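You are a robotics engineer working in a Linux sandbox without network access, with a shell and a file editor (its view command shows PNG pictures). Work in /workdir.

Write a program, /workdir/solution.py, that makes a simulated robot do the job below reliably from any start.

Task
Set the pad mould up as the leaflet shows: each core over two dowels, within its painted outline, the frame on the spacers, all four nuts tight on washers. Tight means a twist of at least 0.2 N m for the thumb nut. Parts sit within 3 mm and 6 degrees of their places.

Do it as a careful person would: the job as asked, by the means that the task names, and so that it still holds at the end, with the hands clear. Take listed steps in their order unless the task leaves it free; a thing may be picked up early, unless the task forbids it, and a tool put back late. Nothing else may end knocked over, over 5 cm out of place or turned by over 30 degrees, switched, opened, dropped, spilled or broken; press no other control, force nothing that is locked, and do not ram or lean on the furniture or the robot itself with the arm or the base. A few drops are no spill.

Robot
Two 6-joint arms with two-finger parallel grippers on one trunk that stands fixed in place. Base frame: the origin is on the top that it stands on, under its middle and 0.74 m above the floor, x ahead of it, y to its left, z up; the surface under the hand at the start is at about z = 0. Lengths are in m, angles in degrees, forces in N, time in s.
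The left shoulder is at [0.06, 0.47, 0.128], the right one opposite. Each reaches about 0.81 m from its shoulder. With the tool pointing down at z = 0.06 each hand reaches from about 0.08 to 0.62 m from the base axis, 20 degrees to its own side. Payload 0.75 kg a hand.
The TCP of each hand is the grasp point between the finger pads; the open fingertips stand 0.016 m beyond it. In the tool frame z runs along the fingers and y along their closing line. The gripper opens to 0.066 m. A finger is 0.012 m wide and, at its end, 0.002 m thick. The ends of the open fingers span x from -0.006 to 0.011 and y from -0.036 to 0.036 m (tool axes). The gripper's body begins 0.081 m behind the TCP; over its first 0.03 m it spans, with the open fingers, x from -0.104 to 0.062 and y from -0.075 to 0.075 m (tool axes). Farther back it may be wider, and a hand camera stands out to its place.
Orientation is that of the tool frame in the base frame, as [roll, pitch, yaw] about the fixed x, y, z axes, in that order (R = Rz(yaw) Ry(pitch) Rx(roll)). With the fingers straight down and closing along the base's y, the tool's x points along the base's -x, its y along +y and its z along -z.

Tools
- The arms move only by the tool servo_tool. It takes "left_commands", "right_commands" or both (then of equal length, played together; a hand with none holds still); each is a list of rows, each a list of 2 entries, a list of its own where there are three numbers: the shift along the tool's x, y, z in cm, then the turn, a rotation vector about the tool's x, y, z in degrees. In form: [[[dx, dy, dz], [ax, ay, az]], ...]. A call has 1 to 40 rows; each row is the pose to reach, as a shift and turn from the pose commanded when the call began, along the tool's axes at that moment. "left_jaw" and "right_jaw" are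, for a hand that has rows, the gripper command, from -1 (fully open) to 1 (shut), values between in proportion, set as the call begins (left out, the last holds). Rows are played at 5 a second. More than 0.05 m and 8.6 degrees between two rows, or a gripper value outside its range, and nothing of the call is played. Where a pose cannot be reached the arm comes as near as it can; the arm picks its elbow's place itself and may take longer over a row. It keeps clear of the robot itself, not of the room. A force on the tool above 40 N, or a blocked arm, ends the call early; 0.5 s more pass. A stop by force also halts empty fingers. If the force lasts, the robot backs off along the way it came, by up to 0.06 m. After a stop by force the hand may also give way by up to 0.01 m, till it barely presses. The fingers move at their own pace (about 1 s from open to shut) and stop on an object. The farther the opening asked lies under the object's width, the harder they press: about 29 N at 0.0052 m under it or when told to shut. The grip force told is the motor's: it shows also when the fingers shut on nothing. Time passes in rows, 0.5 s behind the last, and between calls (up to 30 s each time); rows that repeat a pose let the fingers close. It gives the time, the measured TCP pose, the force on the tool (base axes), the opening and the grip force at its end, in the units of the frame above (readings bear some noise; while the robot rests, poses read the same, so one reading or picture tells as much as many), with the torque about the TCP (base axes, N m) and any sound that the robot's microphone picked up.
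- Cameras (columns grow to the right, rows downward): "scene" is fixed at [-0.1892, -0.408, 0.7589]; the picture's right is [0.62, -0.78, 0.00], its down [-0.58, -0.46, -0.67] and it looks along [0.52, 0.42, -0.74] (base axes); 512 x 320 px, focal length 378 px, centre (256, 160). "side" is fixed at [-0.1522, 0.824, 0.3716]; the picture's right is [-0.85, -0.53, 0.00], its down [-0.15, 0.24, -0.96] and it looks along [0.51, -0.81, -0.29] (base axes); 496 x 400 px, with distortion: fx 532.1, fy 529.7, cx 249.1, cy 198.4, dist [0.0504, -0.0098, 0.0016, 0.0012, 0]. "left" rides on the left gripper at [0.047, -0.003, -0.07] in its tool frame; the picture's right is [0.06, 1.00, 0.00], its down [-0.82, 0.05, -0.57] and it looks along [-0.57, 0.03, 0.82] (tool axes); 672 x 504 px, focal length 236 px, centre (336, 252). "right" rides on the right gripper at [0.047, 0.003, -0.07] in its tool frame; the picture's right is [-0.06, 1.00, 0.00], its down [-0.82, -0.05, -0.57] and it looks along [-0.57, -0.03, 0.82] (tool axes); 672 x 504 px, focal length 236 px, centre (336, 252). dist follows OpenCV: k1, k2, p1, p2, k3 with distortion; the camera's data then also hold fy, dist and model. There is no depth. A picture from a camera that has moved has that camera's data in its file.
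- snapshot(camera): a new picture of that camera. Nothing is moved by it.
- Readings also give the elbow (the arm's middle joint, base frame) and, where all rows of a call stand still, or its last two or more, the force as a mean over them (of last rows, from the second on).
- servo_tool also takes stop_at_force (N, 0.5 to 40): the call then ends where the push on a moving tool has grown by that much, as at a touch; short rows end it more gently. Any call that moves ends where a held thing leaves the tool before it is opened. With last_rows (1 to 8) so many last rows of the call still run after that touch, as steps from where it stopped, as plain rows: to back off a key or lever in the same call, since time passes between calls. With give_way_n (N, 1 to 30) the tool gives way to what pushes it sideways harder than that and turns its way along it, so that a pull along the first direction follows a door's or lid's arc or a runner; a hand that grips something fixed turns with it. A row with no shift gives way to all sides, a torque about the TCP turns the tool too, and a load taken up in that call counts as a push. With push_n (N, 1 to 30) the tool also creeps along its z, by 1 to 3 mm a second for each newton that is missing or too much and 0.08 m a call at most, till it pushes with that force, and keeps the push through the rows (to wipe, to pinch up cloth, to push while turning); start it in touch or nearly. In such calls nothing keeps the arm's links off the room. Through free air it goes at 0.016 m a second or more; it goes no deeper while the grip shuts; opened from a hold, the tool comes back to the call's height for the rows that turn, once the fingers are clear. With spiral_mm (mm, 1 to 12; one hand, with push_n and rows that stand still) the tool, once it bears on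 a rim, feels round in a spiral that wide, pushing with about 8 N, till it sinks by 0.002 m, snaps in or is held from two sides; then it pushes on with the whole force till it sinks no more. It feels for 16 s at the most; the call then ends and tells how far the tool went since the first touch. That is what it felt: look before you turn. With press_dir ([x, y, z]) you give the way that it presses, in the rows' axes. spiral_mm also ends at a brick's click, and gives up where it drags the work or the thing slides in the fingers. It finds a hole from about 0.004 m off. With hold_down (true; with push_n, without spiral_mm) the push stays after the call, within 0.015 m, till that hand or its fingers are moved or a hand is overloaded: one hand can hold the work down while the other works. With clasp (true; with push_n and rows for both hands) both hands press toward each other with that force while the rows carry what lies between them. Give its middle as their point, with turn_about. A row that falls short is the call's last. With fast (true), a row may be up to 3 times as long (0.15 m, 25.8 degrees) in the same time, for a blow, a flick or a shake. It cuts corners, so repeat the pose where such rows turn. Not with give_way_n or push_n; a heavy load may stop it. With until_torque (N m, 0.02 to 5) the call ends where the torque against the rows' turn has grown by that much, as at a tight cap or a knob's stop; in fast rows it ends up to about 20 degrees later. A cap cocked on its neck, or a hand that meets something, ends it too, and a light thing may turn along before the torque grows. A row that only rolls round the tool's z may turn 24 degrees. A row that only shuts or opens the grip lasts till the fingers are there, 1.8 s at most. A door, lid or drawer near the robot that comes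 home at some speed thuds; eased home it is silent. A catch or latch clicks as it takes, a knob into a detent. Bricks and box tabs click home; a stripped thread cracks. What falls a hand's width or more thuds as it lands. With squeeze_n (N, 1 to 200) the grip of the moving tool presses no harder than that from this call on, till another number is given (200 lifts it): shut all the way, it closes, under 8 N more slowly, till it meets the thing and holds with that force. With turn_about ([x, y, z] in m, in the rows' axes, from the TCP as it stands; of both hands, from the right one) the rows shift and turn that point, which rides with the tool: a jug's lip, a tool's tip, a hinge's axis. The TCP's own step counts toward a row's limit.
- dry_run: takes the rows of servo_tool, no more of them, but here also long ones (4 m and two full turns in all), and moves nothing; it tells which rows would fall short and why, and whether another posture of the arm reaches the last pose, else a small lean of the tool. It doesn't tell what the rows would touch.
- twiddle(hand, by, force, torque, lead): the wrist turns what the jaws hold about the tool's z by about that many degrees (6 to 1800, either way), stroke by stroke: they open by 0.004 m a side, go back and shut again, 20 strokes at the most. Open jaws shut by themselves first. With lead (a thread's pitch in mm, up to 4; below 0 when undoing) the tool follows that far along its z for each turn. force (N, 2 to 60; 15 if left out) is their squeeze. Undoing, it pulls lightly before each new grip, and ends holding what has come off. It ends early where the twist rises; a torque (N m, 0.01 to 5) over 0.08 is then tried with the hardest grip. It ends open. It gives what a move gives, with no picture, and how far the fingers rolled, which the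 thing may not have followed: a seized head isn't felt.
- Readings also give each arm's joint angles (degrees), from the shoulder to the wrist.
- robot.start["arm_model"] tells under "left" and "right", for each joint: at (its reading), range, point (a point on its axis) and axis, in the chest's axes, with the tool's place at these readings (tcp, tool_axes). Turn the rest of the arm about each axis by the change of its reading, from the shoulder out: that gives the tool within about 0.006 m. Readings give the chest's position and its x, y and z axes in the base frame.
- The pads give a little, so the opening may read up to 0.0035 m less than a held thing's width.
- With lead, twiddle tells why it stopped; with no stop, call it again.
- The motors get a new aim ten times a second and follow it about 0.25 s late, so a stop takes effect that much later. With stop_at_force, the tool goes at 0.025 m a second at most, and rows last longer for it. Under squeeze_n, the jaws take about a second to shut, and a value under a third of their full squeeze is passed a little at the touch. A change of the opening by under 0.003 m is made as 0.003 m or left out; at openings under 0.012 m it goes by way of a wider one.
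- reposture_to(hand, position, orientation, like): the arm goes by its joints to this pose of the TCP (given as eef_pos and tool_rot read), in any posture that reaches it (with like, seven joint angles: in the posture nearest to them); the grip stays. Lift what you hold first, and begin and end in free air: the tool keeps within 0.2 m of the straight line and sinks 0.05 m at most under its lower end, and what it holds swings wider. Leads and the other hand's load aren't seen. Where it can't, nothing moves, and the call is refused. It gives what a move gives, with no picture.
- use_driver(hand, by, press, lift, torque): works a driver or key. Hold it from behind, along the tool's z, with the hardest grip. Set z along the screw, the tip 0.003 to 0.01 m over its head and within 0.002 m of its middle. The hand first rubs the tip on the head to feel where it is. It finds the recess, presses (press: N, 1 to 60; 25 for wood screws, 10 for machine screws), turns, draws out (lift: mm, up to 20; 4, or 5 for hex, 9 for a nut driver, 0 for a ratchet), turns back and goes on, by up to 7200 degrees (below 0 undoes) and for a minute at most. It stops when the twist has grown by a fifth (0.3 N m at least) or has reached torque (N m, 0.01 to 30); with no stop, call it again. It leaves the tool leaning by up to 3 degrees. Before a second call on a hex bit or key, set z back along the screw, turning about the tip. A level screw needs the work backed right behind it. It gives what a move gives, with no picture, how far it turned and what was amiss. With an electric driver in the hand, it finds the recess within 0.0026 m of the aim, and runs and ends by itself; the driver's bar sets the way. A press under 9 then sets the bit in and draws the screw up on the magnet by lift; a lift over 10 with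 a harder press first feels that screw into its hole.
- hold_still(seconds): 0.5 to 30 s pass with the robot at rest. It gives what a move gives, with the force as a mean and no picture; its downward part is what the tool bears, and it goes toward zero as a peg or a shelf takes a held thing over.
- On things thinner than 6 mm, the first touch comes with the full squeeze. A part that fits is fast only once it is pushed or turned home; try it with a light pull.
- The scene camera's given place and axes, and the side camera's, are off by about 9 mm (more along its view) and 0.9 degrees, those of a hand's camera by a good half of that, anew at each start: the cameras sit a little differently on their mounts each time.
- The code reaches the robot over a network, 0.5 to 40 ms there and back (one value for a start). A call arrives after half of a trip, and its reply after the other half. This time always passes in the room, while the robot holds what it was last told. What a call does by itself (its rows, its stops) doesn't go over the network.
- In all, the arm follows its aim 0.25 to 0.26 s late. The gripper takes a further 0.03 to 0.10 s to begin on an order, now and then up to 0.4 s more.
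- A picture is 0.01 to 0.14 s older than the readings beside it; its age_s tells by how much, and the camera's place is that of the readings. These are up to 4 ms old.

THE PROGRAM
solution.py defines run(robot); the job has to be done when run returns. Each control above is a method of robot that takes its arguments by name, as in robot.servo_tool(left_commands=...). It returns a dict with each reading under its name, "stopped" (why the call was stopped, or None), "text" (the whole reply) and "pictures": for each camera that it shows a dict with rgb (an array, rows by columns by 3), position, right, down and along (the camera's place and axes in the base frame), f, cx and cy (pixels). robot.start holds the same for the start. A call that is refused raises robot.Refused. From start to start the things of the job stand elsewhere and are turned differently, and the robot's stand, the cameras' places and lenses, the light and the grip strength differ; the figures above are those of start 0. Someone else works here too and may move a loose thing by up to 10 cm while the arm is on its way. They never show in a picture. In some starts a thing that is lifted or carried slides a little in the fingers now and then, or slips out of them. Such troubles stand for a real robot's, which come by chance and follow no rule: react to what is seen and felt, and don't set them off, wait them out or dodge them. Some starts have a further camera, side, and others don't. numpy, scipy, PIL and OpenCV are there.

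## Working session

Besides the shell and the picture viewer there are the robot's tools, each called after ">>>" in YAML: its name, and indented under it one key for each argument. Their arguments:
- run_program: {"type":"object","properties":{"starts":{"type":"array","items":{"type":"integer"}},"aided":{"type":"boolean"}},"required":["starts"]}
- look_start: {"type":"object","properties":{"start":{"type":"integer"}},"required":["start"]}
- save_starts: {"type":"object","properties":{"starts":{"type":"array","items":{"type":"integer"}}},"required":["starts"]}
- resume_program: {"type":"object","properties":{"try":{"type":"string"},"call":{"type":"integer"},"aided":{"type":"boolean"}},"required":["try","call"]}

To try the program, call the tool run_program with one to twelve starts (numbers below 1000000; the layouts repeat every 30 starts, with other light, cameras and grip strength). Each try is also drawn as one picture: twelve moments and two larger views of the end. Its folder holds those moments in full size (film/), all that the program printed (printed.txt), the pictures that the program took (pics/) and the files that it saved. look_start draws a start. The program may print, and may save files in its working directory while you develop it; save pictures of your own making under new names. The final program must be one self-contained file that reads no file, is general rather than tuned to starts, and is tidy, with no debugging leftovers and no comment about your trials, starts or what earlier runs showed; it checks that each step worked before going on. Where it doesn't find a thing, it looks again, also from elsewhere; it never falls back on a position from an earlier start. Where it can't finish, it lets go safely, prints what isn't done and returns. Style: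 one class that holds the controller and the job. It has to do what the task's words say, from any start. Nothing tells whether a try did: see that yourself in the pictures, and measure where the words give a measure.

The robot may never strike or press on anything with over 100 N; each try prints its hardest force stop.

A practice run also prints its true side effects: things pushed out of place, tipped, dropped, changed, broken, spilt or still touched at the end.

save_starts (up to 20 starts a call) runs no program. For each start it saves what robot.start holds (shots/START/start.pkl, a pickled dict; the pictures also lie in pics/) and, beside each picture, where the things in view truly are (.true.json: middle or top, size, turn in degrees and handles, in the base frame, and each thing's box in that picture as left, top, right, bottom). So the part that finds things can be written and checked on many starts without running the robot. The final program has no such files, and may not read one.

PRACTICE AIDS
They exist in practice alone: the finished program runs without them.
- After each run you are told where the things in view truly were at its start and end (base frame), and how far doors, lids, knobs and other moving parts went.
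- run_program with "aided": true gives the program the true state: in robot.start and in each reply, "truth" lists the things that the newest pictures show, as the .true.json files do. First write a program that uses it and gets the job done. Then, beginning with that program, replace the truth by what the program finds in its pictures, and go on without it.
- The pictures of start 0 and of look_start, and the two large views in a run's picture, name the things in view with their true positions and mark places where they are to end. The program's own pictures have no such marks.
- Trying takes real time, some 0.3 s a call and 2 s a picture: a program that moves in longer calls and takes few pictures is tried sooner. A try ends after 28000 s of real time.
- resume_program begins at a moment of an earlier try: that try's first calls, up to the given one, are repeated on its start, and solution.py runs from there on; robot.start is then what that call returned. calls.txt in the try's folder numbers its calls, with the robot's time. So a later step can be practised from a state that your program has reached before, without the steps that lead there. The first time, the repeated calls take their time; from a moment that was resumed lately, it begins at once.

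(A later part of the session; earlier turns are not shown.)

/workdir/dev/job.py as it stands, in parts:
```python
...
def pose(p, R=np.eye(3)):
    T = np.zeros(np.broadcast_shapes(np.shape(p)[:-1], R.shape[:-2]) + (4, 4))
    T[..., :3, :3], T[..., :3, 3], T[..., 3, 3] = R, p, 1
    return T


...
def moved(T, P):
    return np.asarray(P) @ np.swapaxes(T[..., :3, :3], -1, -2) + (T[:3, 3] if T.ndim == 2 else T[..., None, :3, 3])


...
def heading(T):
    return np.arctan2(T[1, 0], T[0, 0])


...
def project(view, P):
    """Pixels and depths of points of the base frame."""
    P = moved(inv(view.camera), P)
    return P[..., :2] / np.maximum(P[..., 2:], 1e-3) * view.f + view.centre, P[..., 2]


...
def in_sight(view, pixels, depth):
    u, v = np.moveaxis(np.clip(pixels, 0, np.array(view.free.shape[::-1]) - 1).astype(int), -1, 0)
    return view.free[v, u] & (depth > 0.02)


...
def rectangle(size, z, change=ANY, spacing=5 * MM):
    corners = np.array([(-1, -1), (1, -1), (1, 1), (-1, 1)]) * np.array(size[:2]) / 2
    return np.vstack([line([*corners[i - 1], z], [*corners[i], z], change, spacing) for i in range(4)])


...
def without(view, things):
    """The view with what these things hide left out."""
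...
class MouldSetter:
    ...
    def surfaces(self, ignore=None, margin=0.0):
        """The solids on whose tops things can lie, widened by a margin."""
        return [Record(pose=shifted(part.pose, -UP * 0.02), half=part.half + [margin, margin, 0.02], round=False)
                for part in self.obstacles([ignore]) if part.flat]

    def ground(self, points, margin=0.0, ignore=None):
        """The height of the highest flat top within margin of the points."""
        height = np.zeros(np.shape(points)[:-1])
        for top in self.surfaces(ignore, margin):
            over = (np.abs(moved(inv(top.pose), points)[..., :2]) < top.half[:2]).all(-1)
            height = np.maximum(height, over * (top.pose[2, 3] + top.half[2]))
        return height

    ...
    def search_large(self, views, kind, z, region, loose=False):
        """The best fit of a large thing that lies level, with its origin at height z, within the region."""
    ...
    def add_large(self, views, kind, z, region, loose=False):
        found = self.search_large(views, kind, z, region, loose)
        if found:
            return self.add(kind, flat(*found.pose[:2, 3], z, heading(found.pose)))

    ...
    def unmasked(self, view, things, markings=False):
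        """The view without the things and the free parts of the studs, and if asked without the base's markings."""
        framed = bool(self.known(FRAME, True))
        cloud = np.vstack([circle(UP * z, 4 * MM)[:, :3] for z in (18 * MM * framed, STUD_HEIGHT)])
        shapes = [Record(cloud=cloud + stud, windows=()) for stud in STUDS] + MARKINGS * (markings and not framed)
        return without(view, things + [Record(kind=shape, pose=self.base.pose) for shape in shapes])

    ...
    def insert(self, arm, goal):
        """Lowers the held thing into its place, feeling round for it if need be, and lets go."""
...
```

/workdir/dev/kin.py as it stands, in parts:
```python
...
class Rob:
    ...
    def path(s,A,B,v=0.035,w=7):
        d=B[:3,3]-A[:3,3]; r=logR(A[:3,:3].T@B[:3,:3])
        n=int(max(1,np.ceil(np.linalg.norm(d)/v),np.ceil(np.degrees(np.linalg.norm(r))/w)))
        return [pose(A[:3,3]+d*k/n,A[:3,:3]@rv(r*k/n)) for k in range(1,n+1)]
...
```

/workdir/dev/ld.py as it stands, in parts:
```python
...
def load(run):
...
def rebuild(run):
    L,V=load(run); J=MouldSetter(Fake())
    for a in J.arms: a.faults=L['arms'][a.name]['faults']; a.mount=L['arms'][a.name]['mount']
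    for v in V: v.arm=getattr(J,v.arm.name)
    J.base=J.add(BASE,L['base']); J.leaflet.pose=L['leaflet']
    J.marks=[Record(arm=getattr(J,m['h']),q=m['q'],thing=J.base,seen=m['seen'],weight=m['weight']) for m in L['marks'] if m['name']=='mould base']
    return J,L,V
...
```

```bash
cd /workdir && cat src/g_handle.py
```

```text
    # ------------------------------------------------------------------------------ handling

    def lower(self, arm, goal, heights, point, speed=0.04):
        """Comes down on a pose in stages, so that the joints' lag is learnt on the way."""
        for height in heights:
            self.glide(arm, shifted(goal, UP * height), speed, rest=1)
        return self.settle(arm, shifted(goal, UP * heights[-1]), point=point)

    def sink(self, arm, stance, height, press=0.0):
        """Moves down to this height over the stance, in touch with things. Gives the height reached."""
        if not self.drive(arm, self.paced(arm, self.straight(arm, shifted(stance, UP * height)), 0.02), press, rest=1):
            raise Trouble(f"the {arm.name} arm stopped: {self.stop}")
        self.note('  sink', '%.1f' % (height / MM), (self.tool(arm) - stance)[:3, 3] / MM, self.reply[arm.name + '_wrist_force'])
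        return (self.tool(arm) - stance)[2, 3]

    def rise(self, arm, height):
        self.follow(arm, self.paced(arm, limited(self.straight(arm, shifted(self.tool(arm), UP * height))), 0.06), rest=1)

    def make_room(self, arm):
        other = self.left if arm is self.right else self.right
        if other.side * self.tool(other)[1, 3] < 0.3:
            self.park(other)

    def hover(self, arm, T, width=None):
        """Goes as near to a pose as the arm's reach allows."""
        self.make_room(arm)
        self.travel(arm, self.tool(arm, limited(self.joints(arm, T))), width=width)

    def lose(self, thing, why):
        """Gives up what is known of a thing, so that it is looked for."""
        self.forget(thing)
        self.astray.append(thing)
        return Trouble(f"the {thing.kind.name} {why}")

    def gripping(self, arm, kind):
        return -4 * MM < arm.width - kind.width < 2.5 * MM

    def pick(self, arm, thing, grasp):
        """Takes the thing up by this tool pose."""
        kind, hold = thing.kind, inv(thing.pose) @ grasp
        thing.failed.append((arm.name, grasp))
        self.hover(arm, shifted(grasp, UP * HOVER), FULL_OPEN)
        if not self.relocate(self.look(arm), thing, 0.8 * LEAST_MATCH):
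            raise self.lose(thing, "isn't where it was")
        grasp = thing.pose @ hold
        self.grip(arm, self.opening(kind))
        clear = max(moved(thing.pose, kind.cloud)[:, 2].max() + 3 * MM - moved(grasp, [3 * MM, 0, 0.016])[2], 6 * MM)
        self.lower(arm, grasp, [clear + 8 * MM, clear], PINCH)
        self.glide(arm, grasp, 0.03, rest=1)
        if self.settle(arm, grasp, 1.2 * MM, PINCH, 3, 0.8 * MM)[2] > 0.8 * MM:
            self.sink(arm, grasp, 0, 1.2)
        self.grip(arm, 0)
        self.note('  at grasp', (moved(self.tool(arm), PINCH) - moved(grasp, PINCH)) / MM, 'width', arm.width / MM)
        if not self.gripping(arm, kind):
            raise self.lose(thing, "isn't between the fingers")
        arm.load, arm.held = thing, self.centred(kind, inv(self.tool(arm)) @ thing.pose)
        self.measure_load(arm, self.look(arm), carried=False)
        # A stud must never be pulled. Elsewhere, a thing that has been found here twice is only hidden from the camera.
        if kind.round and arm.match < 0.17 and (self.on_mould(thing) or not self.misses_at(thing.pose)):
            arm.load = None
            raise self.lose(thing, "isn't what the fingers hold")
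        self.rise(arm, HOVER)

    def centred(self, kind, held):
        """The pose in the hand after the jaws have squared and centred the thing."""
        middle = held[:3, 3] if kind.round else moved(held, moved(kind.grasps[0], PINCH))
        axis, squared = (held[:3, 2], [1, 0, 1]) if kind.round else (held[:3, 0], [0, 1, 0])
        square = turn(np.cross(axis, unit(axis * squared)))
        return pose(middle * [1, 0, 1], square) @ pose(-middle) @ held

    def measure_load(self, arm, view, carried=True):
        """Checks that the thing is in the hand, and measures how it sits there. Carried, it may have slid."""
        kind, tool = arm.load.kind, self.tool(arm, view.q)
        if not self.gripping(arm, kind):
            raise Trouble(f"the {kind.name} has slipped out of the fingers")

        def fitted(x, z=0, pitch=0, loose=1):
            pinch = tool @ pose(PINCH + np.array([x, 0, z]) * MM, about(1, pitch * DEG))
            spread = ([1.5 * MM, 0.2 * MM, loose ** 2 * 0.4 * MM, 0.004, loose * 0.03, 0.004] if kind.round
                      else [loose * 2 * MM, MM, loose * MM, 0.02, loose * 0.05, 0.05])
            return fit([view], kind.close_edges, pinch @ pose(-PINCH) @ arm.held, spread, (3 + 2 * loose, 3, 2), pinch)

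        def slide(found):
            return twist(inv(tool @ pose(PINCH)) @ found.pose @ inv(arm.held) @ pose(PINCH)) / [MM, MM, MM, DEG, DEG, DEG]

        found = max(map(fitted, [0] if carried else [0, -2.5, 2.5]), key=lambda found: found.score)
        if carried and (found.score < arm.match - 0.2 or norm(slide(found) / [1, 1, 1, 3, 3, 3]) > 1.2):
            other = max((fitted(x, z, pitch, 2) for x in (-4, 0, 4) for z in (-2, 2, 6) for pitch in (-24, -12, 0, 12, 24)),
                        key=lambda other: other.score)
            self.note('  slide?', '%.2f %.2f %.2f' % (arm.match, found.score, other.score), slide(found), slide(other))
            found = other if other.score > found.score + 0.1 + 0.03 * norm(slide(other)[:3]) else found
        self.note('  in hand', '%.2f' % found.score, slide(found), 'w %.1f' % (arm.width / MM))
        self.shown(view, [(tool @ arm.held, kind.close_edges), (found.pose, kind.close_edges)])
        arm.match = found.score
        if found.score > 0.3:
            arm.held = inv(tool) @ found.pose

    def let_go(self, arm, T):
        thing = arm.load
        self.grip(arm, self.opening(thing.kind))
        arm.load, thing.pose = None, T
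        self.rise(arm, HOVER)

    def set_down(self, arm, rest):
        thing = arm.load
        for final in (False, True):
            cost, poses = self.stances(arm, thing, rest, inv(arm.held)[None], slack=True)
            if not np.isfinite(cost.min()):
                raise Trouble(f"the {thing.kind.name} can't be set down as planned")
            goal = poses[np.argmin(cost), 0]
            if not final:
                self.hover(arm, shifted(goal, UP * HOVER))
                self.measure_load(arm, self.look(arm))
        self.lower(arm, goal, [0.012, 4 * MM], PINCH)
        self.sink(arm, goal, -1 * MM, 1)
        thing.failed = []
        self.let_go(arm, shifted(rest, (self.tool(arm) @ arm.held - rest)[:3, 3] * [1, 1, 0]))

    # ------------------------------------------------------------------------------ building

    def sight_mould(self, view, goal):
        """The pose of a place of the mould as this view shows it. Notes where the base is now."""
        arm, framed = view.arm, bool(self.known(FRAME, True))
        load = [Record(kind=arm.load.kind, pose=self.tool(arm, view.q) @ arm.held)] if arm.load else []
        parts = [thing for thing in self.things if thing.placed and thing.kind is not FRAME]
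        top = reposed(FRAME.edges(UP), pose(UP * 18 * MM)) if framed else BASE.edges(UP)
        found = fit([without(view, load + parts)], lambda eye: top, self.base.pose, [2 * MM, 2 * MM, 1.5 * MM, 0.005, 0.005, 0.01], (7, 4, 2))
        self.note('  mould %d %.2f' % (found.count, found.share), (found.pose @ goal.pose - self.base.pose @ goal.pose)[:3, 3] / MM)
        self.shown(view, [(found.pose, top)])
        if found.count < 0.5 * found.total - 2:
            self.mould_lost = True
            raise Trouble("the mould isn't seen where it was")
        self.move_base(found.pose)
        if goal.guide:
            near = fit([without(view, load)], goal.guide, found.pose, [0.6 * MM, 0.6 * MM, 0, 0, 0, 0], (3, 2))
            self.note('  guide %d %.2f' % (near.count, near.share), (near.pose - found.pose)[:3, 3] / MM)
            self.shown(view, [(near.pose, goal.guide)])
            found = near if near.count > 9 and near.share > 0.6 else found
        return found.pose @ goal.pose

    def move_base(self, T):
        shift = flat(*T[:2, 3], BASE.rise, heading(T)) @ inv(self.base.pose)
        for thing in self.things:
            if thing.placed or thing is self.base:
                thing.pose = shift @ thing.pose

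    def insert(self, arm, goal):
        """Lowers the held thing into its place, feeling round for it if need be, and lets go."""
        thing, kind = arm.load, goal.kind
        for _ in range(3):
            cost, poses = self.goal_stances(arm, thing, goal, inv(arm.held)[None], slack=True)
            if not np.isfinite(cost.min()):
                raise Trouble(f"the {kind.name} can't be put in as it is held")
            k, held = np.argmin(cost), arm.held
            self.hover(arm, shifted(poses[k, 0], UP * (goal.depth + 0.04)))
            view = self.look(arm)
            self.measure_load(arm, view)
            if norm(twist(inv(held) @ arm.held) / [1, 1, 1, 25, 25, 25]) < 4 * MM:
                break
        spare = (poses[k, 0] - self.base.pose @ goal.pose @ kind.symmetries[k] @ inv(held))[2, 3]
        seat = self.sight_mould(view, goal) @ kind.symmetries[k]
        stance, entered = seat @ inv(arm.held), goal.depth - goal.bite
        tip = moved(inv(stance), seat[:3, 3] - UP * kind.rise)
        self.lower(arm, stance, goal.depth + np.array([0.03, 0.02, 8 * MM]), tip)
        for offset in SEARCH:
            aim = shifted(stance, about(2, heading(stance)) @ offset)
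            miss = self.lower(arm, aim, [goal.depth + 3 * MM], tip, 0.02)
            self.note('  over', offset / MM, miss / MM)
            if self.sink(arm, aim, entered - 1.7 * MM, 3) < entered:
                break
        else:
            raise Trouble(f"the {kind.name} doesn't go into its place")
        astray = (moved(self.tool(arm), tip) - moved(aim, tip)) * [1, 1, 0]
        if norm(astray) > 4.5 * MM:
            raise Trouble(f"the {kind.name} has slid off its place")
        if kind is not NUT and not any(self.sink(arm, shifted(aim, astray), spare + 0.5 * MM, press) < spare + short * MM
                                       for press, short in ((0, 4), (5, 5))):
            raise Trouble(f"the {kind.name} sticks on its way down")
        thing.placed, self.filled[goal] = True, thing
        self.let_go(arm, self.base.pose @ goal.pose)

    def confirm(self, arm, goal):
        """Looks, from several sides if need be, whether the part is in its place. Gives its height over it."""
        kind = goal.kind
        spread = [0.4 * MM, 0.4 * MM, 1.5 * MM, 0.02, 0.02, 0] if kind.round else [MM, MM, 1.5 * MM, 0.01, 0.01, 0.02]
        heights = np.linspace(0, NUT_SEAT - goal.pose[2, 3], 3) if kind is NUT else [0]
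        self.grip(arm, FULL_OPEN)
        for distance, slant in (None, 30), (0.12, 30), (0.14, -20), (0.12, 10):
            seat = (self.base.pose @ goal.pose)[:3, 3]
            if distance or norm(self.tool(arm)[:3, 3] - seat) > 0.1:
                self.vantage(arm, seat, distance or 0.1, slant * DEG)
            view = self.look(arm)
            seat, clear = self.sight_mould(view, goal), view if kind is NUT else self.unmasked(view, [])
            found = max((fit([clear], kind.close_edges, shifted(seat, UP * height), spread, (4, 3, 2)) for height in heights),
                        key=lambda found: found.score)
            self.note('  seated', kind.name, '%.2f' % found.score, twist(inv(seat) @ found.pose) / [MM, MM, MM, DEG, DEG, DEG])
            self.shown(view, [(found.pose, kind.close_edges)])
            # From straight above, an empty hole looks a little like a dowel in it.
            if found.score > LEAST_MATCH + 0.12 * (kind is DOWEL):
                return (found.pose - seat)[2, 3]
        raise self.lose(self.filled.pop(goal), "isn't in its place")

    def turning(self, arm, start, centre, angles, drop=0.0):
        """Joint angles that turn the tool clockwise round an upright axis, from one angle to another."""
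        n = int(np.ceil(abs(angles[1] - angles[0]) / (7.8 * DEG))) + 1
        share = np.r_[np.arange(n - 1) + 0.6, n - 1] / (n - 1)
        poses = pose(centre - UP * drop * share[:, None], about(2, -np.interp(share, [0, 1], angles))) @ pose(-centre) @ start
        return limited(self.joints(arm, poses))

    def between_jaws(self, arm, centre):
        """The nut's middle, corrected by where the shut jaws have drawn the hand."""
        T = self.tool(arm)
        return centre + 0.7 * T[:3, 1] * [1, 1, 0] * (T[:3, 1] @ (T[:3, 3] - centre))

    def wrench(self, arm, start, centre, sweep):
        """Twists the held nut in short steps. Gives 2 if it holds against the torque stop, 1 if against the whole grip.

        A nut that doesn't follow forces the jaws apart with its facets, or makes them walk off it.
        """
        widths, torques = [arm.width], []
        for angle in np.arange(0, min(sweep, 60 * DEG) - DEG, 12 * DEG):
            if not self.drive(arm, self.turning(arm, start, centre, (angle, angle + 12 * DEG)), until_torque=TWIST):
                self.note('  wrench', self.stop[:60])
                return 2 if "torque" in self.stop else 1
            widths.append(arm.width)
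            torques.append(self.reply[arm.name + '_ft_torque'][2])
            if arm.width < widths[0] - 1.3 * MM:
                return 1
        self.note('  wrench', np.array(widths) / MM, torques, (moved(self.tool(arm), FIRM_PINCH) - centre) / MM)
        return int((widths - np.minimum.accumulate(widths)).max() > 0.25 * MM)

    def tighten(self, goal):
        """Runs the nut down, stroke by stroke, and twists it till it has held again and again."""
        nut, drop = self.filled[goal], goal.pose[2, 3] - NUT_SEAT
        seat = shifted(self.base.pose @ goal.pose, -UP * drop)
        arm, start, sweep = self.plan_stroke(nut, seat)
        axes, hold, height = start[:3, :3], (start - seat)[:3, 3], (nut.pose - seat)[2, 3]
        self.note('TIGHTEN', arm.name, 'tilt %.0f sweep %.0f' % (np.arccos(-start[2, 2]) / DEG, sweep / DEG))
        self.hover(arm, shifted(start, UP * (height + HOVER)), FULL_OPEN)
        centre = self.sight_mould(self.look(arm), goal)[:3, 3] - UP * drop
        self.grip(arm, self.opening(NUT))
        start, down, held = pose(centre + hold + UP * height, axes), False, 0
        self.lower(arm, start, [0.02, 0.012], PINCH)
        for k in range(int(9 * 2 * np.pi / sweep) + 10):
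            miss = self.settle(arm, start, (0.8 if down else 1.2) * MM, PINCH, 3, 1.2 * MM)
            self.grip(arm, 0)
            if not self.gripping(arm, NUT):
                raise Trouble("the fingers missed the nut")
            shift = self.between_jaws(arm, centre) - centre
            start, centre = shifted(start, shift), centre + shift
            if down:
                proof = self.wrench(arm, start, centre, sweep)
                down, held = proof > 0, held + proof if proof else 0
            else:
                path = self.turning(arm, start, centre, (0, sweep), min(THREAD_PITCH * sweep / (2 * np.pi), height))
                down = not self.drive(arm, path, 2 * (k == 0), until_torque=0.1 if height < 2.5 * MM else TWIST)
                centre = centre if down else self.between_jaws(arm, centre)
            turned = (heading(start) - heading(self.tool(arm)) + 0.3) % (2 * np.pi) - 0.3
            self.note('  stroke', miss / MM, shift[:2] / MM, 'h %.1f turned %.0f' % (height / MM, turned / DEG), self.reply[arm.name + '_ft_torque'][2], 'w %.1f' % (arm.width / MM), down, held)
            self.grip(arm, self.opening(NUT))
            height = max(height - THREAD_PITCH * turned / (2 * np.pi) * (not held), 0)
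            nut.pose = shifted(seat, UP * height)
            if held >= 5:
                break
            start = pose(centre - UP * 2.5 * MM, axes) @ pose(-FIRM_PINCH) if down else pose(centre + hold + UP * height, axes)
            self.follow(arm, self.turning(arm, start, centre, (turned, 0)), rest=1)
        self.rise(arm, HOVER)
        if min(height, drop + self.confirm(arm, goal)) > 3.5 * MM or held < 5:
            raise Trouble("the nut isn't down and tight")
        self.tight.add(goal)

    def put_aside(self, arm, goal):
        """Sets the held thing down, to be taken anew."""
        thing, hold = arm.load, inv(arm.held)[None]
        rest = self.relay(arm, thing, hold, np.zeros(1), self.goal_costs(thing, goal))[2]
        if rest is None and np.isfinite(self.stances(arm, thing, thing.pose, hold, slack=True)[0].min()):
            rest = thing.pose
        if rest is not None:
            return self.set_down(arm, rest)
        yaw, tilt = np.array(np.meshgrid(np.arange(0, 360, 15), np.arange(-30, 31, 10))).reshape(2, -1) * DEG
        axes, spheres, blocks, options = pointing(yaw, tilt), self.spheres(arm), self.obstacles(), []
        for spot in self.spots(thing, arm):
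            T = pose(spot - axes @ arm.held[:3, 3], axes)
            T = shifted(T, UP * (spot[2] + 2 * MM - (moved(T, spheres[:, :3])[..., 2] - spheres[:, 3]).min(1))[:, None])
            good = within_reach(self.joints(arm, T), 3 * DEG) & (self.clearance(T, spheres, blocks) > MM)
            options += [(abs(lean) - 2 * (one @ arm.held)[2, 2], one) for lean, one in zip(tilt[good], T[good])]
        if not options:
            raise Trouble(f"there is no room to set the {thing.kind.name} down")
        T = min(options, key=lambda option: option[0])[1]
        self.hover(arm, shifted(T, UP * HOVER))
        self.lower(arm, T, [0.012, 0], PINCH)
        self.let_go(arm, T @ arm.held)
        raise self.lose(thing, "had to be laid down askew")

    def free_hands(self):
        """After a step that went wrong: notes what has been lost, and lifts the hands clear."""
        for arm in self.arms:
            if arm.load and not self.gripping(arm, arm.load.kind):
                thing, arm.load = arm.load, None
                thing.pose = self.tool(arm) @ arm.held
                self.lose(thing, "has dropped")
            if self.clearance(self.tool(arm)[None], self.spheres(arm), self.obstacles())[0] < 0.012:
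                if not arm.load:
                    self.grip(arm, min(arm.width + 9 * MM, FULL_OPEN))
                self.rise(arm, HOVER)

    def find_mould(self):
        """Finds the mould anew after it has been moved."""
        kind, z = (FRAME, 18 * MM) if self.known(FRAME, True) else (BASE, 0)
        middle = self.base.pose[:3, 3]
        for arm in sorted(self.arms, key=lambda arm: arm.load is not None):
            if not arm.load:
                self.grip(arm, FULL_OPEN)
            views = self.survey(arm, middle[0] + np.array([-0.05, 0.05]), middle[1] + np.array([-0.05, 0.05]), 0.27)
            found = views and self.search_large(views, kind, middle[2] + z, np.repeat(middle[:2], 2) + np.array([-1, 1, -1, 1]) * 0.13)
            if found:
                self.note('MOULD', (found.pose - self.base.pose)[:3, 3] / MM)
                self.mould_lost = False
                return self.move_base(found.pose)
        raise Trouble("the mould can't be found")

    def take_stock(self, kind):
        """Looks for what has gone astray, and for a thing of this kind if none is known."""
        while self.astray and not any(arm.load for arm in self.arms):
            thing = self.astray.pop()
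            if self.missing(thing.kind):
                self.look_for(thing.kind, [(*thing.pose[:2, 3], 0.12)], 0.17)
        near = [(*thing.pose[:2, 3], 0.22) for thing in self.missed if thing.kind is kind][-1:]
        table = [(0.3, y, 0.28) for y in (-0.24, 0.08, 0.38)[::1 if kind.round else -1]]
        for areas, distance in (near, 0.19), (table, 0.17), (table, 0.2):
            if not self.known(kind):
                self.look_for(kind, areas, distance)
        if not self.known(kind):
            raise Stuck(f"no {kind.name} can be found")

    def install(self, goal):
        """Fills a place of the mould, trying again after whatever goes wrong."""
        kind, arm, tries = goal.kind, self.left, 0
        for _ in range(16):
            try:
                self.free_hands()
                if self.mould_lost:
                    self.find_mould()
                if goal in self.filled:
                    self.confirm(arm, goal)
                    return self.tighten(goal) if kind is NUT and goal not in self.tight else None
                self.take_stock(kind)
                arm = next((arm for arm in self.arms if arm.load), None)
                if arm is None:
                    arm, thing, grasp, rest = self.plan(self.known(kind), goal)
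                    self.note('PICK', kind.name, arm.name, thing.pose[:3, 3] / MM, 'tilt %.0f' % (np.arccos(-grasp[2, 2]) / DEG), '' if rest is None else rest[:3, 3] / MM)
                    tries = 0
                    self.pick(arm, thing, grasp)
                    if rest is not None:
                        self.set_down(arm, rest)
                        continue
                tries += 1
                if tries > 2:
                    self.put_aside(arm, goal)
                else:
                    self.insert(arm, goal)
            except Trouble as trouble:
                self.note('TROUBLE', trouble)
                print(f"Trying again: {trouble}.")
        raise Stuck(f"a {kind.name} couldn't be put in")

    def withdraw(self, goal):
        """Sets down whatever is still held, and takes both hands clear of the mould."""
        for arm in self.arms:
            with suppress(Trouble):
                self.free_hands()
                if arm.load:
                    self.put_aside(arm, goal)
        for arm in self.arms:
            with suppress(Trouble):
                self.park(arm)

    def work(self):
        """Does the job stage by stage, and looks each stage over before the next one covers it."""
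        goal = None
        try:
            self.get_bearings()
            self.state("s0.pkl")
            for _, stage in groupby(PLACES, lambda goal: goal.kind):
                stage = list(stage)
                for goal in stage + stage[:-1]:
                    self.install(goal)
                    self.state("p%d.pkl" % PLACES.index(goal), True)
            print("The mould is set up.")
        except (Trouble, Stuck) as error:
            undone = Counter(goal.kind.name for goal in PLACES if goal not in (self.tight if goal.kind is NUT else self.filled))
            print(f"Giving up: {error}. Not done: " + ", ".join(f"{count} x {name}" for name, count in undone.items()) + ".")
        self.withdraw(goal)


def run(robot):
    MouldSetter(robot).work()
```

```bash
cd /workdir && cat dev/fault.py; cat runs/033_start8/printed.txt | head -40; grep -n -v "^[0-9]*   " runs/033_start8/notes.txt | sed -n 18,50p | cut -c1-170; ls start0/pics
```

```text
import sys; sys.path.insert(0,'/workdir/dev')
from dbg import *
class Done(Exception): pass
class Fault(Debug):
    def install(s,goal):
        i=PLACES.index(goal); seen=s.__dict__.setdefault('seen_',set())
        if i not in seen:
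            seen.add(i); rng=np.random.default_rng(int(abs(s.base.pose[0,3])*1e6)+i)
            def jolt(T,r,a):
                w=rng.uniform(0,6.28); return flat(T[0,3]+r*np.cos(w),T[1,3]+r*np.sin(w),T[2,3],heading(T)+a*DEG*rng.choice([-1,1]))
            if i in (1,7,12): s.move_base(jolt(s.base.pose,{1:.07,7:.012,12:.04}[i],{1:12,7:2,12:6}[i])); print('JOLT base',i); s.note('JOLT base')
            if i in (4,5,10):
                t=s.known(goal.kind)[0]; t.pose=jolt(t.pose,{4:.07,5:.02,10:.06}[i],{4:10,5:20,10:15}[i]); print('JOLT',goal.kind.name); s.note('JOLT')
            if i==13: raise Done
        super().install(goal)
    def state(s,*a): pass
def run(robot):
    J=Fault(robot)
    try: J.work()
    except Done: print('done')
    finally: J.save()
JOLT base 1
160 servo_tool STOPPED stopped in row 7 (right hand): the force on the tool passed its limit at 40
Trying again: the right arm stopped: stopped in row 7 (right hand): the force on the tool passed its limit at 40 N (the readings are from after the stop); the commanded pose is now the measured one.
Trying again: the dowel can't be put in as it is held.
Trying again: the dowel can't be put in as it is held.
Trying again: the mould isn't seen where it was.
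Trying again: the dowel isn't in its place.
Trying again: the dowel isn't where it was.
JOLT left pad core
Trying again: the left pad core isn't where it was.
Trying again: the left pad core sticks on its way down.
Trying again: the left pad core sticks on its way down.
Trying again: the left pad core isn't where it was.
Trying again: the left pad core isn't where it was.
JOLT right pad core
Trying again: the right pad core isn't where it was.
JOLT base 7
Trying again: the mould isn't seen where it was.
JOLT clamp frame
Trying again: the clamp frame isn't where it was.
JOLT base 12
Trying again: the mould isn't seen where it was.
done
calls 975 sim 1496.8 real 888 in calls 675
35:138 JOLT base
36:138 PICK dowel right [ 390.8 -193.1  21.5] tilt 0 [270.  0.  13.5]
42:161 TROUBLE the right arm stopped: stopped in row 7 (right hand): the force on the tool passed its limit at 40 N (the readings are from after the stop); the commanded 
43:161 TROUBLE the dowel can't be put in as it is held
44:161 TROUBLE the dowel can't be put in as it is held
48:173 PICK dowel left [272.6  3.  13.5] tilt 0 
54:189 TROUBLE the mould isn't seen where it was
55:199 MOULD [-22.3 -46.8  0.9]
83:241 TROUBLE the dowel isn't in its place
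84:260 FOUND dowel 0.59 [320.4 82.2 25. ] lean 90
86:262 LOOKED dowel [321.4 82.2 120. ] 9 3 [[481.0, -134.0, 22.0], [453.0, -172.0, 22.0], [320.0, 80.0, 25.0]]
87:262 PICK dowel left [320.1 79.5 25. ] tilt 40 
100:295 PICK dowel right [ 481.3 -133.8  21.5] tilt 0 [360.  0.  13.5]
106:320 PICK dowel left [360.4 -0.6 13.5] tilt 0 
120:351 PICK dowel right [ 452.8 -172.4  21.5] tilt 0 [360.  0.  13.5]
126:374 PICK dowel left [360.5  0.2 13.5] tilt 0 
128:377 TROUBLE the dowel isn't where it was
129:397 FOUND dowel 0.32 [361.6  1.5 13.5] lean 0
131:399 LOOKED dowel [360.5  0.2 120. ] 9 1 [[361.0, 0.0, 14.0]]
132:399 PICK dowel left [361.4  0.4 13.5] tilt 0 
154:442 JOLT
155:442 PICK left pad core left [262.1 343.4  8. ] tilt 5 
157:444 TROUBLE the left pad core isn't where it was
158:463 LOOKED left pad core [262.1 343.4 120. ] 9 1 [[221.0, 293.0, 0.0]]
159:463 PICK left pad core left [221.3 292.9  0. ] tilt 0 
169:488 TROUBLE the left pad core sticks on its way down
176:502 TROUBLE the left pad core sticks on its way down
180:515 PICK left pad core left [188.4 20.9  0. ] tilt 5 
182:517 TROUBLE the left pad core isn't where it was
183:537 LOOKED left pad core [188.4 20.9 120. ] 9 1 [[193.0, 27.0, 0.0]]
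184:537 PICK left pad core left [192.9 26.9  0. ] tilt 5 
186:540 TROUBLE the left pad core isn't where it was
187:560 LOOKED left pad core [192.9 26.9 120. ] 9 1 [[193.0, 27.0, 0.0]]
000_left.json
000_left.png
000_right.json
000_right.png
000_scene.json
000_scene.png
000_side.json
000_side.png
```

View /workdir/start0/pics/000_scene.png

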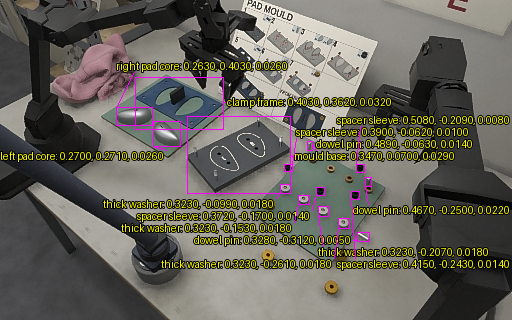

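```bash
cd /workdir && sed -n 154,222p runs/033_start8/notes.txt | cut -c1-150; cat dev/q24.py; python3 - <<'E'
import pickle,sys
sys.path.insert(0,'dev')
L=pickle.load(open('runs/033_start8/log.pkl','rb'))
for t in L['truth']:
    if 'core' in t['name'] or 'base' in t['name'] or 'frame' in t['name']: print(t)
E
```

```text
442 JOLT
442 PICK left pad core left [262.1 343.4  8. ] tilt 5 
444   relocate left pad core 0.04 0.06 [ 0.6 -3.6 -0. ]
444 TROUBLE the left pad core isn't where it was
463 LOOKED left pad core [262.1 343.4 120. ] 9 1 [[221.0, 293.0, 0.0]]
463 PICK left pad core left [221.3 292.9  0. ] tilt 0 
465   relocate left pad core 0.34 0.51 [-4.1 -2.2 1. ]
476   at grasp [ 0.3 0.7 -0.2] width 50.3
477   in hand 0.33 [-3.  0.5 -1.  0.3 2.5 -1.7] w 50.3
480   in hand 0.35 [-0.1 -0. -0.5 0.1 0.9 -0.1] w 50.3
480   mould 163 0.86 [-1.2 -1.2 -0.6]
485   over [0. 0. 0.] [-0.2 -0.1 -0.4]
486   sink 8.3 [-0.8 0.5 9.4] [-0.1, -0.1, 6.0]
487   sink 0.5 [ 1.4 -2.2 8.8] [1.8, -3.2, 12.1]
488   sink 0.5 [ 1.3 -3.  8.7] [2.0, -2.0, 15.8]
488 TROUBLE the left pad core sticks on its way down
491   in hand 0.28 [-0.2 0.1 0.2 0.1 2.7 0.5] w 50.3
491   mould 168 0.88 [ 0.2 0.4 -0.3]
499   over [0. 0. 0.] [ 0.2 0.2 -0.8]
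500   sink 8.3 [1.2 0. 8.9] [-0.1, 0.3, 4.4]
501   sink 0.5 [ 0.9 -2.3 8.7] [-3.0, 3.1, 8.8]
502   sink 0.5 [ 1.4 -2.7 8.4] [-1.8, 2.1, 15.3]
502 TROUBLE the left pad core sticks on its way down
505   slide? 0.28 0.38 0.56 [ 0.9 0.1 -0.1 0.1 2.5 0.3] [ 7.2 -0.4 -3.2 -0.2 1.  0.8]
505   in hand 0.38 [ 0.9 0.1 -0.1 0.1 2.5 0.3] w 50.3
513   sink -1.0 [-1.6 0.8 -1.5] [-0.4, -3.1, 0.8]
515 PICK left pad core left [188.4 20.9  0. ] tilt 5 
517   relocate left pad core 0.13 0.21 [ 2.2 5. -0.1]
517 TROUBLE the left pad core isn't where it was
537 LOOKED left pad core [188.4 20.9 120. ] 9 1 [[193.0, 27.0, 0.0]]
537 PICK left pad core left [192.9 26.9  0. ] tilt 5 
540   relocate left pad core 0.23 0.36 [ 1.2 2.1 -0.7]
540 TROUBLE the left pad core isn't where it was
560 LOOKED left pad core [192.9 26.9 120. ] 9 1 [[193.0, 27.0, 0.0]]
560 PICK left pad core left [192.9 26.7  0. ] tilt 5 
563   relocate left pad core 0.24 0.46 [ 1.8 2.8 -0.2]
574   at grasp [0.3 0.4 0.5] width 50.7
575   in hand 0.43 [-2.8 -0.2 2.3 -0.2 1.4 -0.4] w 50.7
578   slide? 0.43 0.66 0.68 [-0.6 0.3 0.9 -0.1 -0.7 0.4] [-0.6 0.3 1.1 0.1 -1.  0.5]
578   in hand 0.66 [-0.6 0.3 0.9 -0.1 -0.7 0.4] w 50.7
578   mould 160 0.82 [-0.1 -0.2 -0.5]
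586   over [0. 0. 0.] [ 0.2 -0.2 -0.4]
587   sink 8.3 [-0.8 1.3 6. ] [1.8, -1.4, 1.6]
588   sink 0.5 [ 0. -0. 1.] [2.5, -3.0, 1.3]
592   mould 175 0.88 [ 0.2 0.1 -0.6]
592   seated left pad core 0.55 [ 0.2 0.1 -2. -0.  0.  1.1]
592 JOLT
592 PICK right pad core left [221.7 447.3  8. ] tilt 10 
594   relocate right pad core 0.11 0.16 [-4.3 -1.1 -0.1]
594 TROUBLE the right pad core isn't where it was
613 LOOKED right pad core [221.7 447.3 120. ] 9 1 [[230.0, 433.0, 8.0]]
613 PICK right pad core left [230. 433.  8.] tilt 10 
615   relocate right pad core 0.39 0.69 [ 0.1 0.3 -0.9]
621   at grasp [ 0.2 -0.8 0.2] width 50.7
622   in hand 0.45 [ 0.5 0.  0.7 -0.3 0.2 0.4] w 50.7
625   in hand 0.73 [-0.2 -0. -0.1 -0.1 -0.6 -0.1] w 50.7
625   mould 113 0.97 [ 0. -0.1 -0.2]
632   over [0. 0. 0.] [ 0.3 0.2 -0.1]
633   sink 8.3 [-0.6 1.5 5.9] [1.6, 0.1, 1.6]
634   sink 0.5 [-0.5 -1.4 1.6] [0.8, -0.4, 0.9]
638   mould 140 0.97 [ 0.2 -0. -0.2]
638   seated right pad core 0.60 [-0.7 0.2 -1.5 -0. -0.1 -0. ]
638 PICK spacer right [ 371. -252.4  14. ] tilt 0 
641   relocate spacer 0.65 0.91 [-0.9 -0.5 0.1]
649   at grasp [0.1 0.1 0.2] width 15.2
650   in hand 0.54 [ 0.5 0.  0.1 -0. -0.  0. ] w 15.2
653   in hand 0.66 [-0.1 -0.  0.1 -0.  0.2 0. ] w 15.2
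653   mould 109 0.95 [-0.8 -0.2 0.9]
653   guide 10 0.53 [0.5 0. 0. ]
from ld import *
def show(run,ns,k=-1,s=3,r=42,both=True,n=6,which=None):
    L,V=load(run); ims=[];lab=[]
    for v,e in zip(V,L['views']):
        if v.n in ns and 'items' in e:
            kk=k[ns.index(v.n)] if isinstance(k,list) else k
            T,P=e['items'][kk]
            for it in ([],[e['items'][kk]])[:1+both]:
                ims.append(overlay(v,it,s,(T[:3,3],r))); lab.append('n%d'%(v.n))
    grid(ims,n,'t',labels=lab)
if __name__=='__main__':
    show('031_start101',[149,152,154,167,169,171,249,251,253,343,345,287],[1,1,1,-1,-1,-1,-1,-1,-1,-1,-1,-1],3,36)
{'name': 'mould base', 'centre': [0.345, 0.101, 0.029], 'size': [0.24, 0.14, 0.057], 'yaw': 20.0, 'tilt': 0, 'foot_top_z': [0.0, 0.057]}
{'name': 'left pad core', 'centre': [0.23, 0.291, 0.026], 'size': [0.051, 0.1, 0.036], 'yaw': -73.0, 'tilt': 0, 'foot_top_z': [0.008, 0.044]}
{'name': 'right pad core', 'centre': [0.24, 0.431, 0.026], 'size': [0.051, 0.1, 0.036], 'yaw': -116.0, 'tilt': 0, 'foot_top_z': [0.008, 0.044]}
{'name': 'clamp frame', 'centre': [0.41, 0.375, 0.032], 'size': [0.24, 0.14, 0.047], 'yaw': -90.0, 'tilt': 0, 'foot_top_z': [0.008, 0.055]}
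```

```bash
cd /workdir/dev && cat ld.py q2.py | head -70; ls ../runs/033_start8 | head -20
```

```text
from dbg import *; from vw import grid, plot
def load(run):
    L=pickle.load(open(f'/workdir/runs/{run}/log.pkl','rb')); V=[]
    arms={h:Record(name=h,**a) for h,a in L['arms'].items()}
    import glob
    P=sorted((p for p in glob.glob(f'/workdir/runs/{run}/pics/*.png') if '/000_' not in p),key=lambda p:int(p.split('/')[-1].split('_')[0]))[-len(L['views']):]
    for i,e in enumerate(L['views']):
        a=arms[e['h']]; rgb=cv2.imdecode(e['png'],1) if e['png'] is not None else cv2.imread(P[i])[...,::-1].copy()
        v=Record(arm=a,q=e['q'],width=e['width'],rgb=rgb,f=236.2,centre=np.array([335.5,251.5]),tag=e['tag'],truth=e['truth'],index=i,n=e['n'])
        v.camera=true_tool(v.q,a.shoulder,a.faults)@a.mount; v.free=unhidden(v,a.mount,v.width); V.append(v)
    return L,V
def rect(v,T,xr,yr,res,z=0,gam=.7,lines=.01):
    x,y=np.meshgrid(np.arange(*xr,res),np.arange(yr[1],yr[0],-res)); p,d=project(v,moved(T,np.dstack([x,y,0*x+z])))
    im=cv2.remap(v.rgb,p.astype('f4'),None,cv2.INTER_CUBIC); im=(255*(im/255)**gam).astype(np.uint8)
    if lines:
      for a in np.arange(np.ceil(xr[0]/lines)*lines,xr[1],lines):
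        for b in np.arange(np.ceil(yr[0]/lines)*lines,yr[1],lines):
            cv2.circle(im,(int(round((a-xr[0])/res)),int(round((yr[1]-b)/res))),1 if abs(a)>1e-6 and abs(b)>1e-6 else 2,(255,0,0),-1)
    return im
def overlay(v,items,s=2,box=None,gam=.8):
    im=cv2.resize((255*(v.rgb/255)**gam).astype(np.uint8),None,fx=s,fy=s,interpolation=cv2.INTER_CUBIC)
    for k,(T,E) in enumerate(items):
        if callable(E): E=E((inv(T)@v.camera)[:3,3])
        p,d=project(v,moved(T,E[:,:3]))
        for u in p[(d>.01)&(np.abs(p).max(1)<2000)]: cv2.circle(im,tuple(np.round((u+.5)*s-.5).astype(int)),1 if s>2 else 0,[(255,0,0),(0,255,255),(255,255,0),(255,0,255)][k%4],-1)
    if box is not None:
        c,r=box; c=np.round(project(v,np.array(c))[0]*s).astype(int); im=cv2.getRectSubPix(im,(2*r*s,2*r*s),tuple(map(float,c)))
    return im
class Fake:
    def __init__(s): s.start=pickle.load(open('/workdir/shots/0/start.pkl','rb'))
def rebuild(run):
    L,V=load(run); J=MouldSetter(Fake())
    for a in J.arms: a.faults=L['arms'][a.name]['faults']; a.mount=L['arms'][a.name]['mount']
    for v in V: v.arm=getattr(J,v.arm.name)
    J.base=J.add(BASE,L['base']); J.leaflet.pose=L['leaflet']
    J.marks=[Record(arm=getattr(J,m['h']),q=m['q'],thing=J.base,seen=m['seen'],weight=m['weight']) for m in L['marks'] if m['name']=='mould base']
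    return J,L,V
def mosaic(V,region,z=.012,res=.001,things=()):
    x,y=np.meshgrid(np.arange(region[1],region[0],-res),np.arange(region[3],region[2],-res),indexing='ij'); X=np.dstack([x,y,0*x+z]); acc=0;w=1e-30
    for v in V:
        p,d=project(v,X); r=X-v.camera[:3,3]; k=(in_sight(v,p,d)*(np.maximum(-unit(r)[...,2],0)/norm(r,axis=2)*.2)**12)[...,None]
        acc=acc+k*sample(v.rgb,p); w=w+k
    M=(acc/w).astype(np.uint8)
    for t in things:
        c=(int((region[3]-t.pose[1,3])/res),int((region[1]-t.pose[0,3])/res)); cv2.putText(M,t.kind.name[0],(c[0]+8,c[1]-8),0,.5,(255,0,0)); cv2.circle(M,c,1,(255,0,0),-1)
    return M
from ld import *
import sys,time
def restored(f):
    J=Debug.__new__(Debug); J.restore(f); J.out=sys.stdout; J.robot=Record(n=0); return J
if __name__=='__main__':
  for s in (1,5,23):
    J=restored(f'/workdir/runs/013_start{s}/s0.pkl')
    for kind,places,z,depth in ((DOWEL,HOLES,0,.014),(SPACER,STUDS,.006,.035),(WASHER,STUDS,.021,.017),(NUT,STUDS,.031,.011)):
      for p in places:
        t=time.time()
        goal=Record(pose=J.base.pose@pose(p+UP*z),depth=depth)
        try:
            arm,th,g,rest=J.plan([x for x in J.things if x.kind is kind],goal)
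            print(s,kind.name,arm.name,np.round(th.pose[:3,3]*1000),'tilt %.0f'%(np.arccos(-g[2,2])/DEG),None if rest is None else np.round(rest[:3,3]*1000),[round(float(c.min()),1) for c in J.goal_costs(th,goal)],'%.1fs'%(time.time()-t))
            J.things=[x for x in J.things if x is not th]
        except Trouble as e: print(s,e)
calls.txt
film
film.png
log.pkl
notes.txt
pics
printed.txt
solution.py
```

```bash
cd /workdir/dev && cat > q26.py <<'E'
from ld import *
J,L,V=rebuild('033_start8')
big=[v for v in V if v.tag=='large' and v.n<70 and v.arm.name=='left']
print([v.n for v in big])
aside=[without(v,[J.base]) for v in big]
b=J.add_large(aside,BOARD,BOARD.rise,(0.15,0.55,0.15,0.6)); print('board',None if b is None else (b.pose[:3,3]/MM,heading(b.pose)/DEG))
f=J.add_large(aside,FRAME,BOARD.rise+FRAME.rise,(0.1,0.6,0.1,0.65))
c=J.add_large(aside,CORES[1],BOARD.rise,(0.1,0.6,0.1,0.65))
views=[v for v in V if 445<=v.n<=463]
views=[J.unmasked(v,[t for t in J.things if t.kind in (*CORES,FRAME)]) for v in views]
x,y,s=.2621,.3434,.12
for z in (0,.008,.02):
    for loose in (False,True):
        r=J.search_large(views,CORES[0],z,(x-s,x+s,y-s,y+s),loose)
        print(z,loose,None if r is None else (round(r.score,2),r.pose[:3,3]/MM,heading(r.pose)/DEG,np.arccos(r.pose[2,2])/DEG,J.ground(r.pose[:3,3],-0.01)))
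print({top.pose[2, 3] + top.half[2] for top in J.surfaces()})
E
python3 q26.py
```

```text
[21, 23, 25, 27, 29, 31, 33, 35, 37, 39, 41, 43]
board (array([347.22, 378.74,   8.  ]), np.float64(-179.06686187195774))
0 False (np.float64(0.52), array([221.26, 292.91,   6.58]), np.float64(-71.8731598638661), np.float64(0.17101438582535913), np.float64(0.0))
0 True (np.float64(0.51), array([221.17, 293.48,   6.88]), np.float64(-71.79298130784794), np.float64(2.301797418295179), np.float64(0.0))
0.008 False (np.float64(0.52), array([221.28, 292.92,   6.69]), np.float64(-71.9160646062952), np.float64(0.1644808682532055), np.float64(0.0))
0.008 True (np.float64(0.51), array([221.24, 293.39,   6.88]), np.float64(-71.78107201445114), np.float64(2.0152571308941933), np.float64(0.0))
0.02 False (np.float64(0.52), array([221.31, 292.99,   7.02]), np.float64(-71.85705638625541), np.float64(0.19034396834707537), np.float64(0.0))
0.02 True (np.float64(0.51), array([221.45, 292.86,   6.8 ]), np.float64(-71.59462695479667), np.float64(1.6296296684123668), np.float64(0.0))
{np.float64(0.0), np.float64(0.008), np.float64(0.013999999999999999), np.float64(0.019999999999999997)}
```

```bash
cd /workdir/dev && cat ed.py && cat > q27.py <<'E'
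from ld import *
J,L,V=rebuild('032_start117')
best=[]
for v in V[:60]:
    P=moved(J.leaflet.pose,rectangle((0.3,0.42),0)[:,:3]); p,d=project(v,P)
    best.append((in_sight(v,p,d).mean()/max(d.mean(),.05),v))
v=max(best,key=lambda b:b[0])[1]
x,y=np.meshgrid(np.arange(.16,-.16,-.0006),np.arange(.22,-.22,-.0006),indexing='ij')
p,d=project(v,moved(J.leaflet.pose,np.dstack([x,y,0*x])))
im=cv2.remap(v.rgb,p.astype('f4'),None,cv2.INTER_CUBIC)
cv2.imwrite('/workdir/v/leaf.png',im[...,::-1])
E
python3 q27.py; ls /workdir/v | head -40; awk 'length>120' job.py | grep -v "self.note\|self.shown" | wc -l; python3 -m pyflakes --version; python3 -m pycodestyle --version; python3 -m black --version
```

```text
def edit(p,*pairs):
    p='/workdir/src/'+p; s=open(p).read()
    for a,b in pairs:
        assert a in s,(p,a); s=s.replace(a,b)
    open(p,'w').write(s)
def between(p,a,b,new):
    p='/workdir/src/'+p; s=open(p).read(); i=s.index(a); j=s.index(b,i) if b else len(s)
    open(p,'w').write(s[:i]+new+s[j:])
l0.png
leaf.png
leaflet.png
r0.png
s0.png
sc0.png
sc1.png
sc2.png
sc3.png
sc4.png
t.png
t2.png
u.png
51
python3.13: No module named pyflakes
python3.13: No module named pycodestyle
python3.13: No module named black
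```

View /workdir/v/leaf.png

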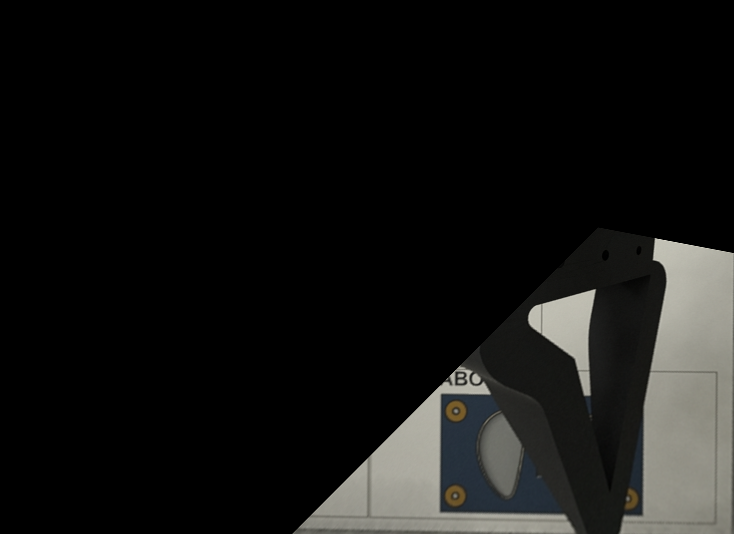

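View /workdir/v/leaflet.png

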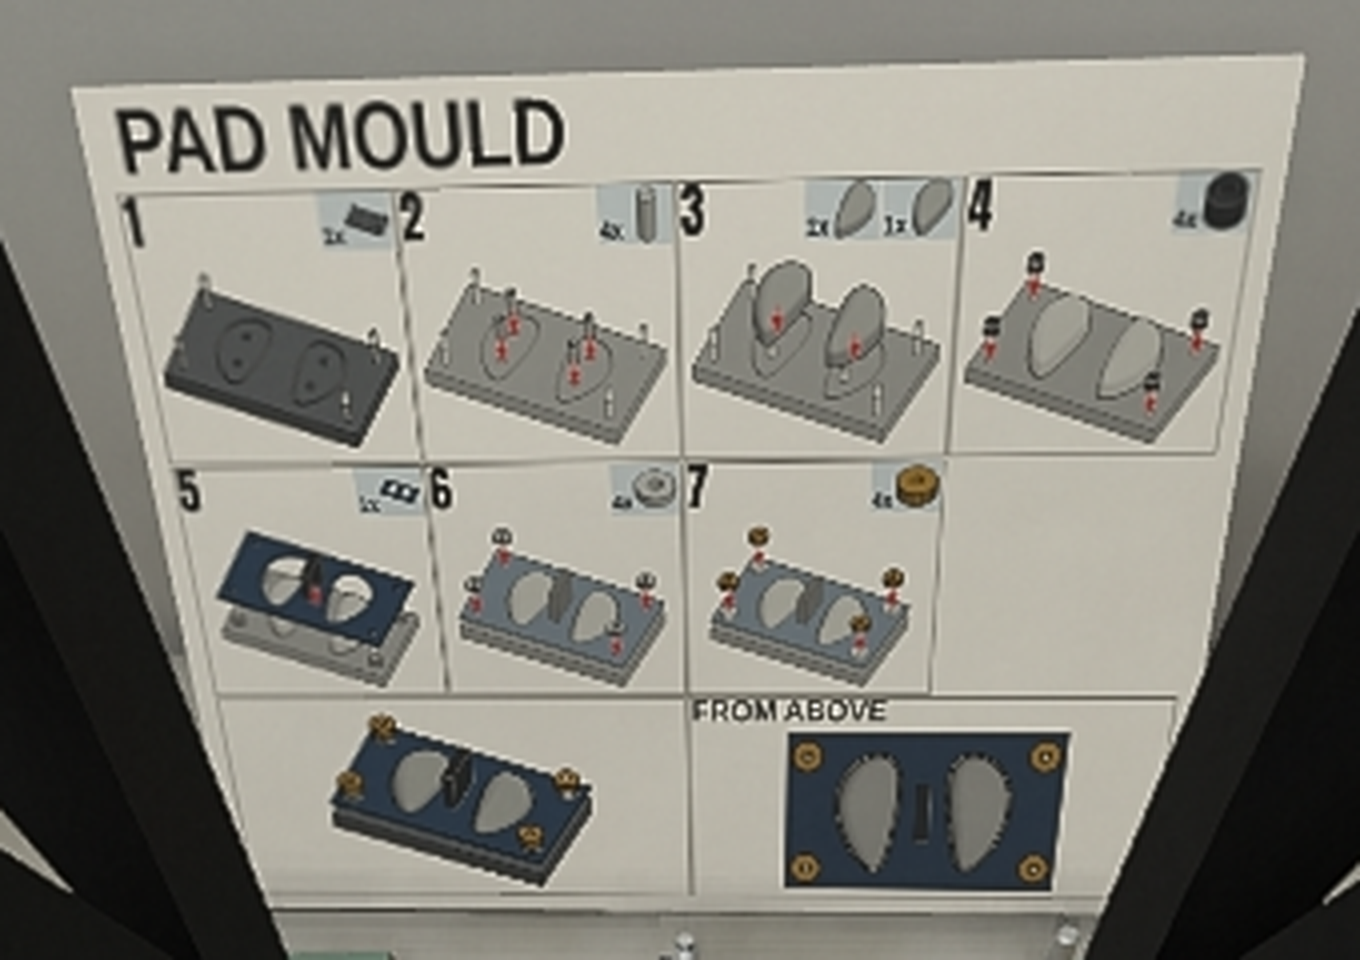

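```bash
cd /workdir/src && grep -n '.\{121,\}' *.py | grep -v "self.note\|self.shown" | cut -d: -f1,2 | tr '\n' ' '
```

```text
a_geo.py:151 b_vis.py:141 b_vis.py:187 b_vis.py:201 c_things.py:23 c_things.py:33 c_things.py:78 c_things.py:92 c_things.py:120 c_things.py:121 c_things.py:130 c_things.py:131 c_things.py:133 c_things.py:134 c_things.py:141 c_things.py:142 c_things.py:156 d_job.py:10 d_job.py:126 d_job.py:161 d_job.py:168 d_job.py:238 d_job.py:250 e_find.py:70 e_find.py:88 e_find.py:97 e_find.py:129 e_find.py:176 e_find.py:222 e_find.py:305 e_find.py:321 f_plan.py:18 f_plan.py:28 f_plan.py:42 f_plan.py:48 f_plan.py:49 f_plan.py:63 f_plan.py:82 f_plan.py:110 f_plan.py:134 g_handle.py:18 g_handle.py:85 g_handle.py:89 g_handle.py:128 g_handle.py:177 g_handle.py:195 g_handle.py:208 g_handle.py:266 g_handle.py:316 g_handle.py:392 g_handle.py:393 
```

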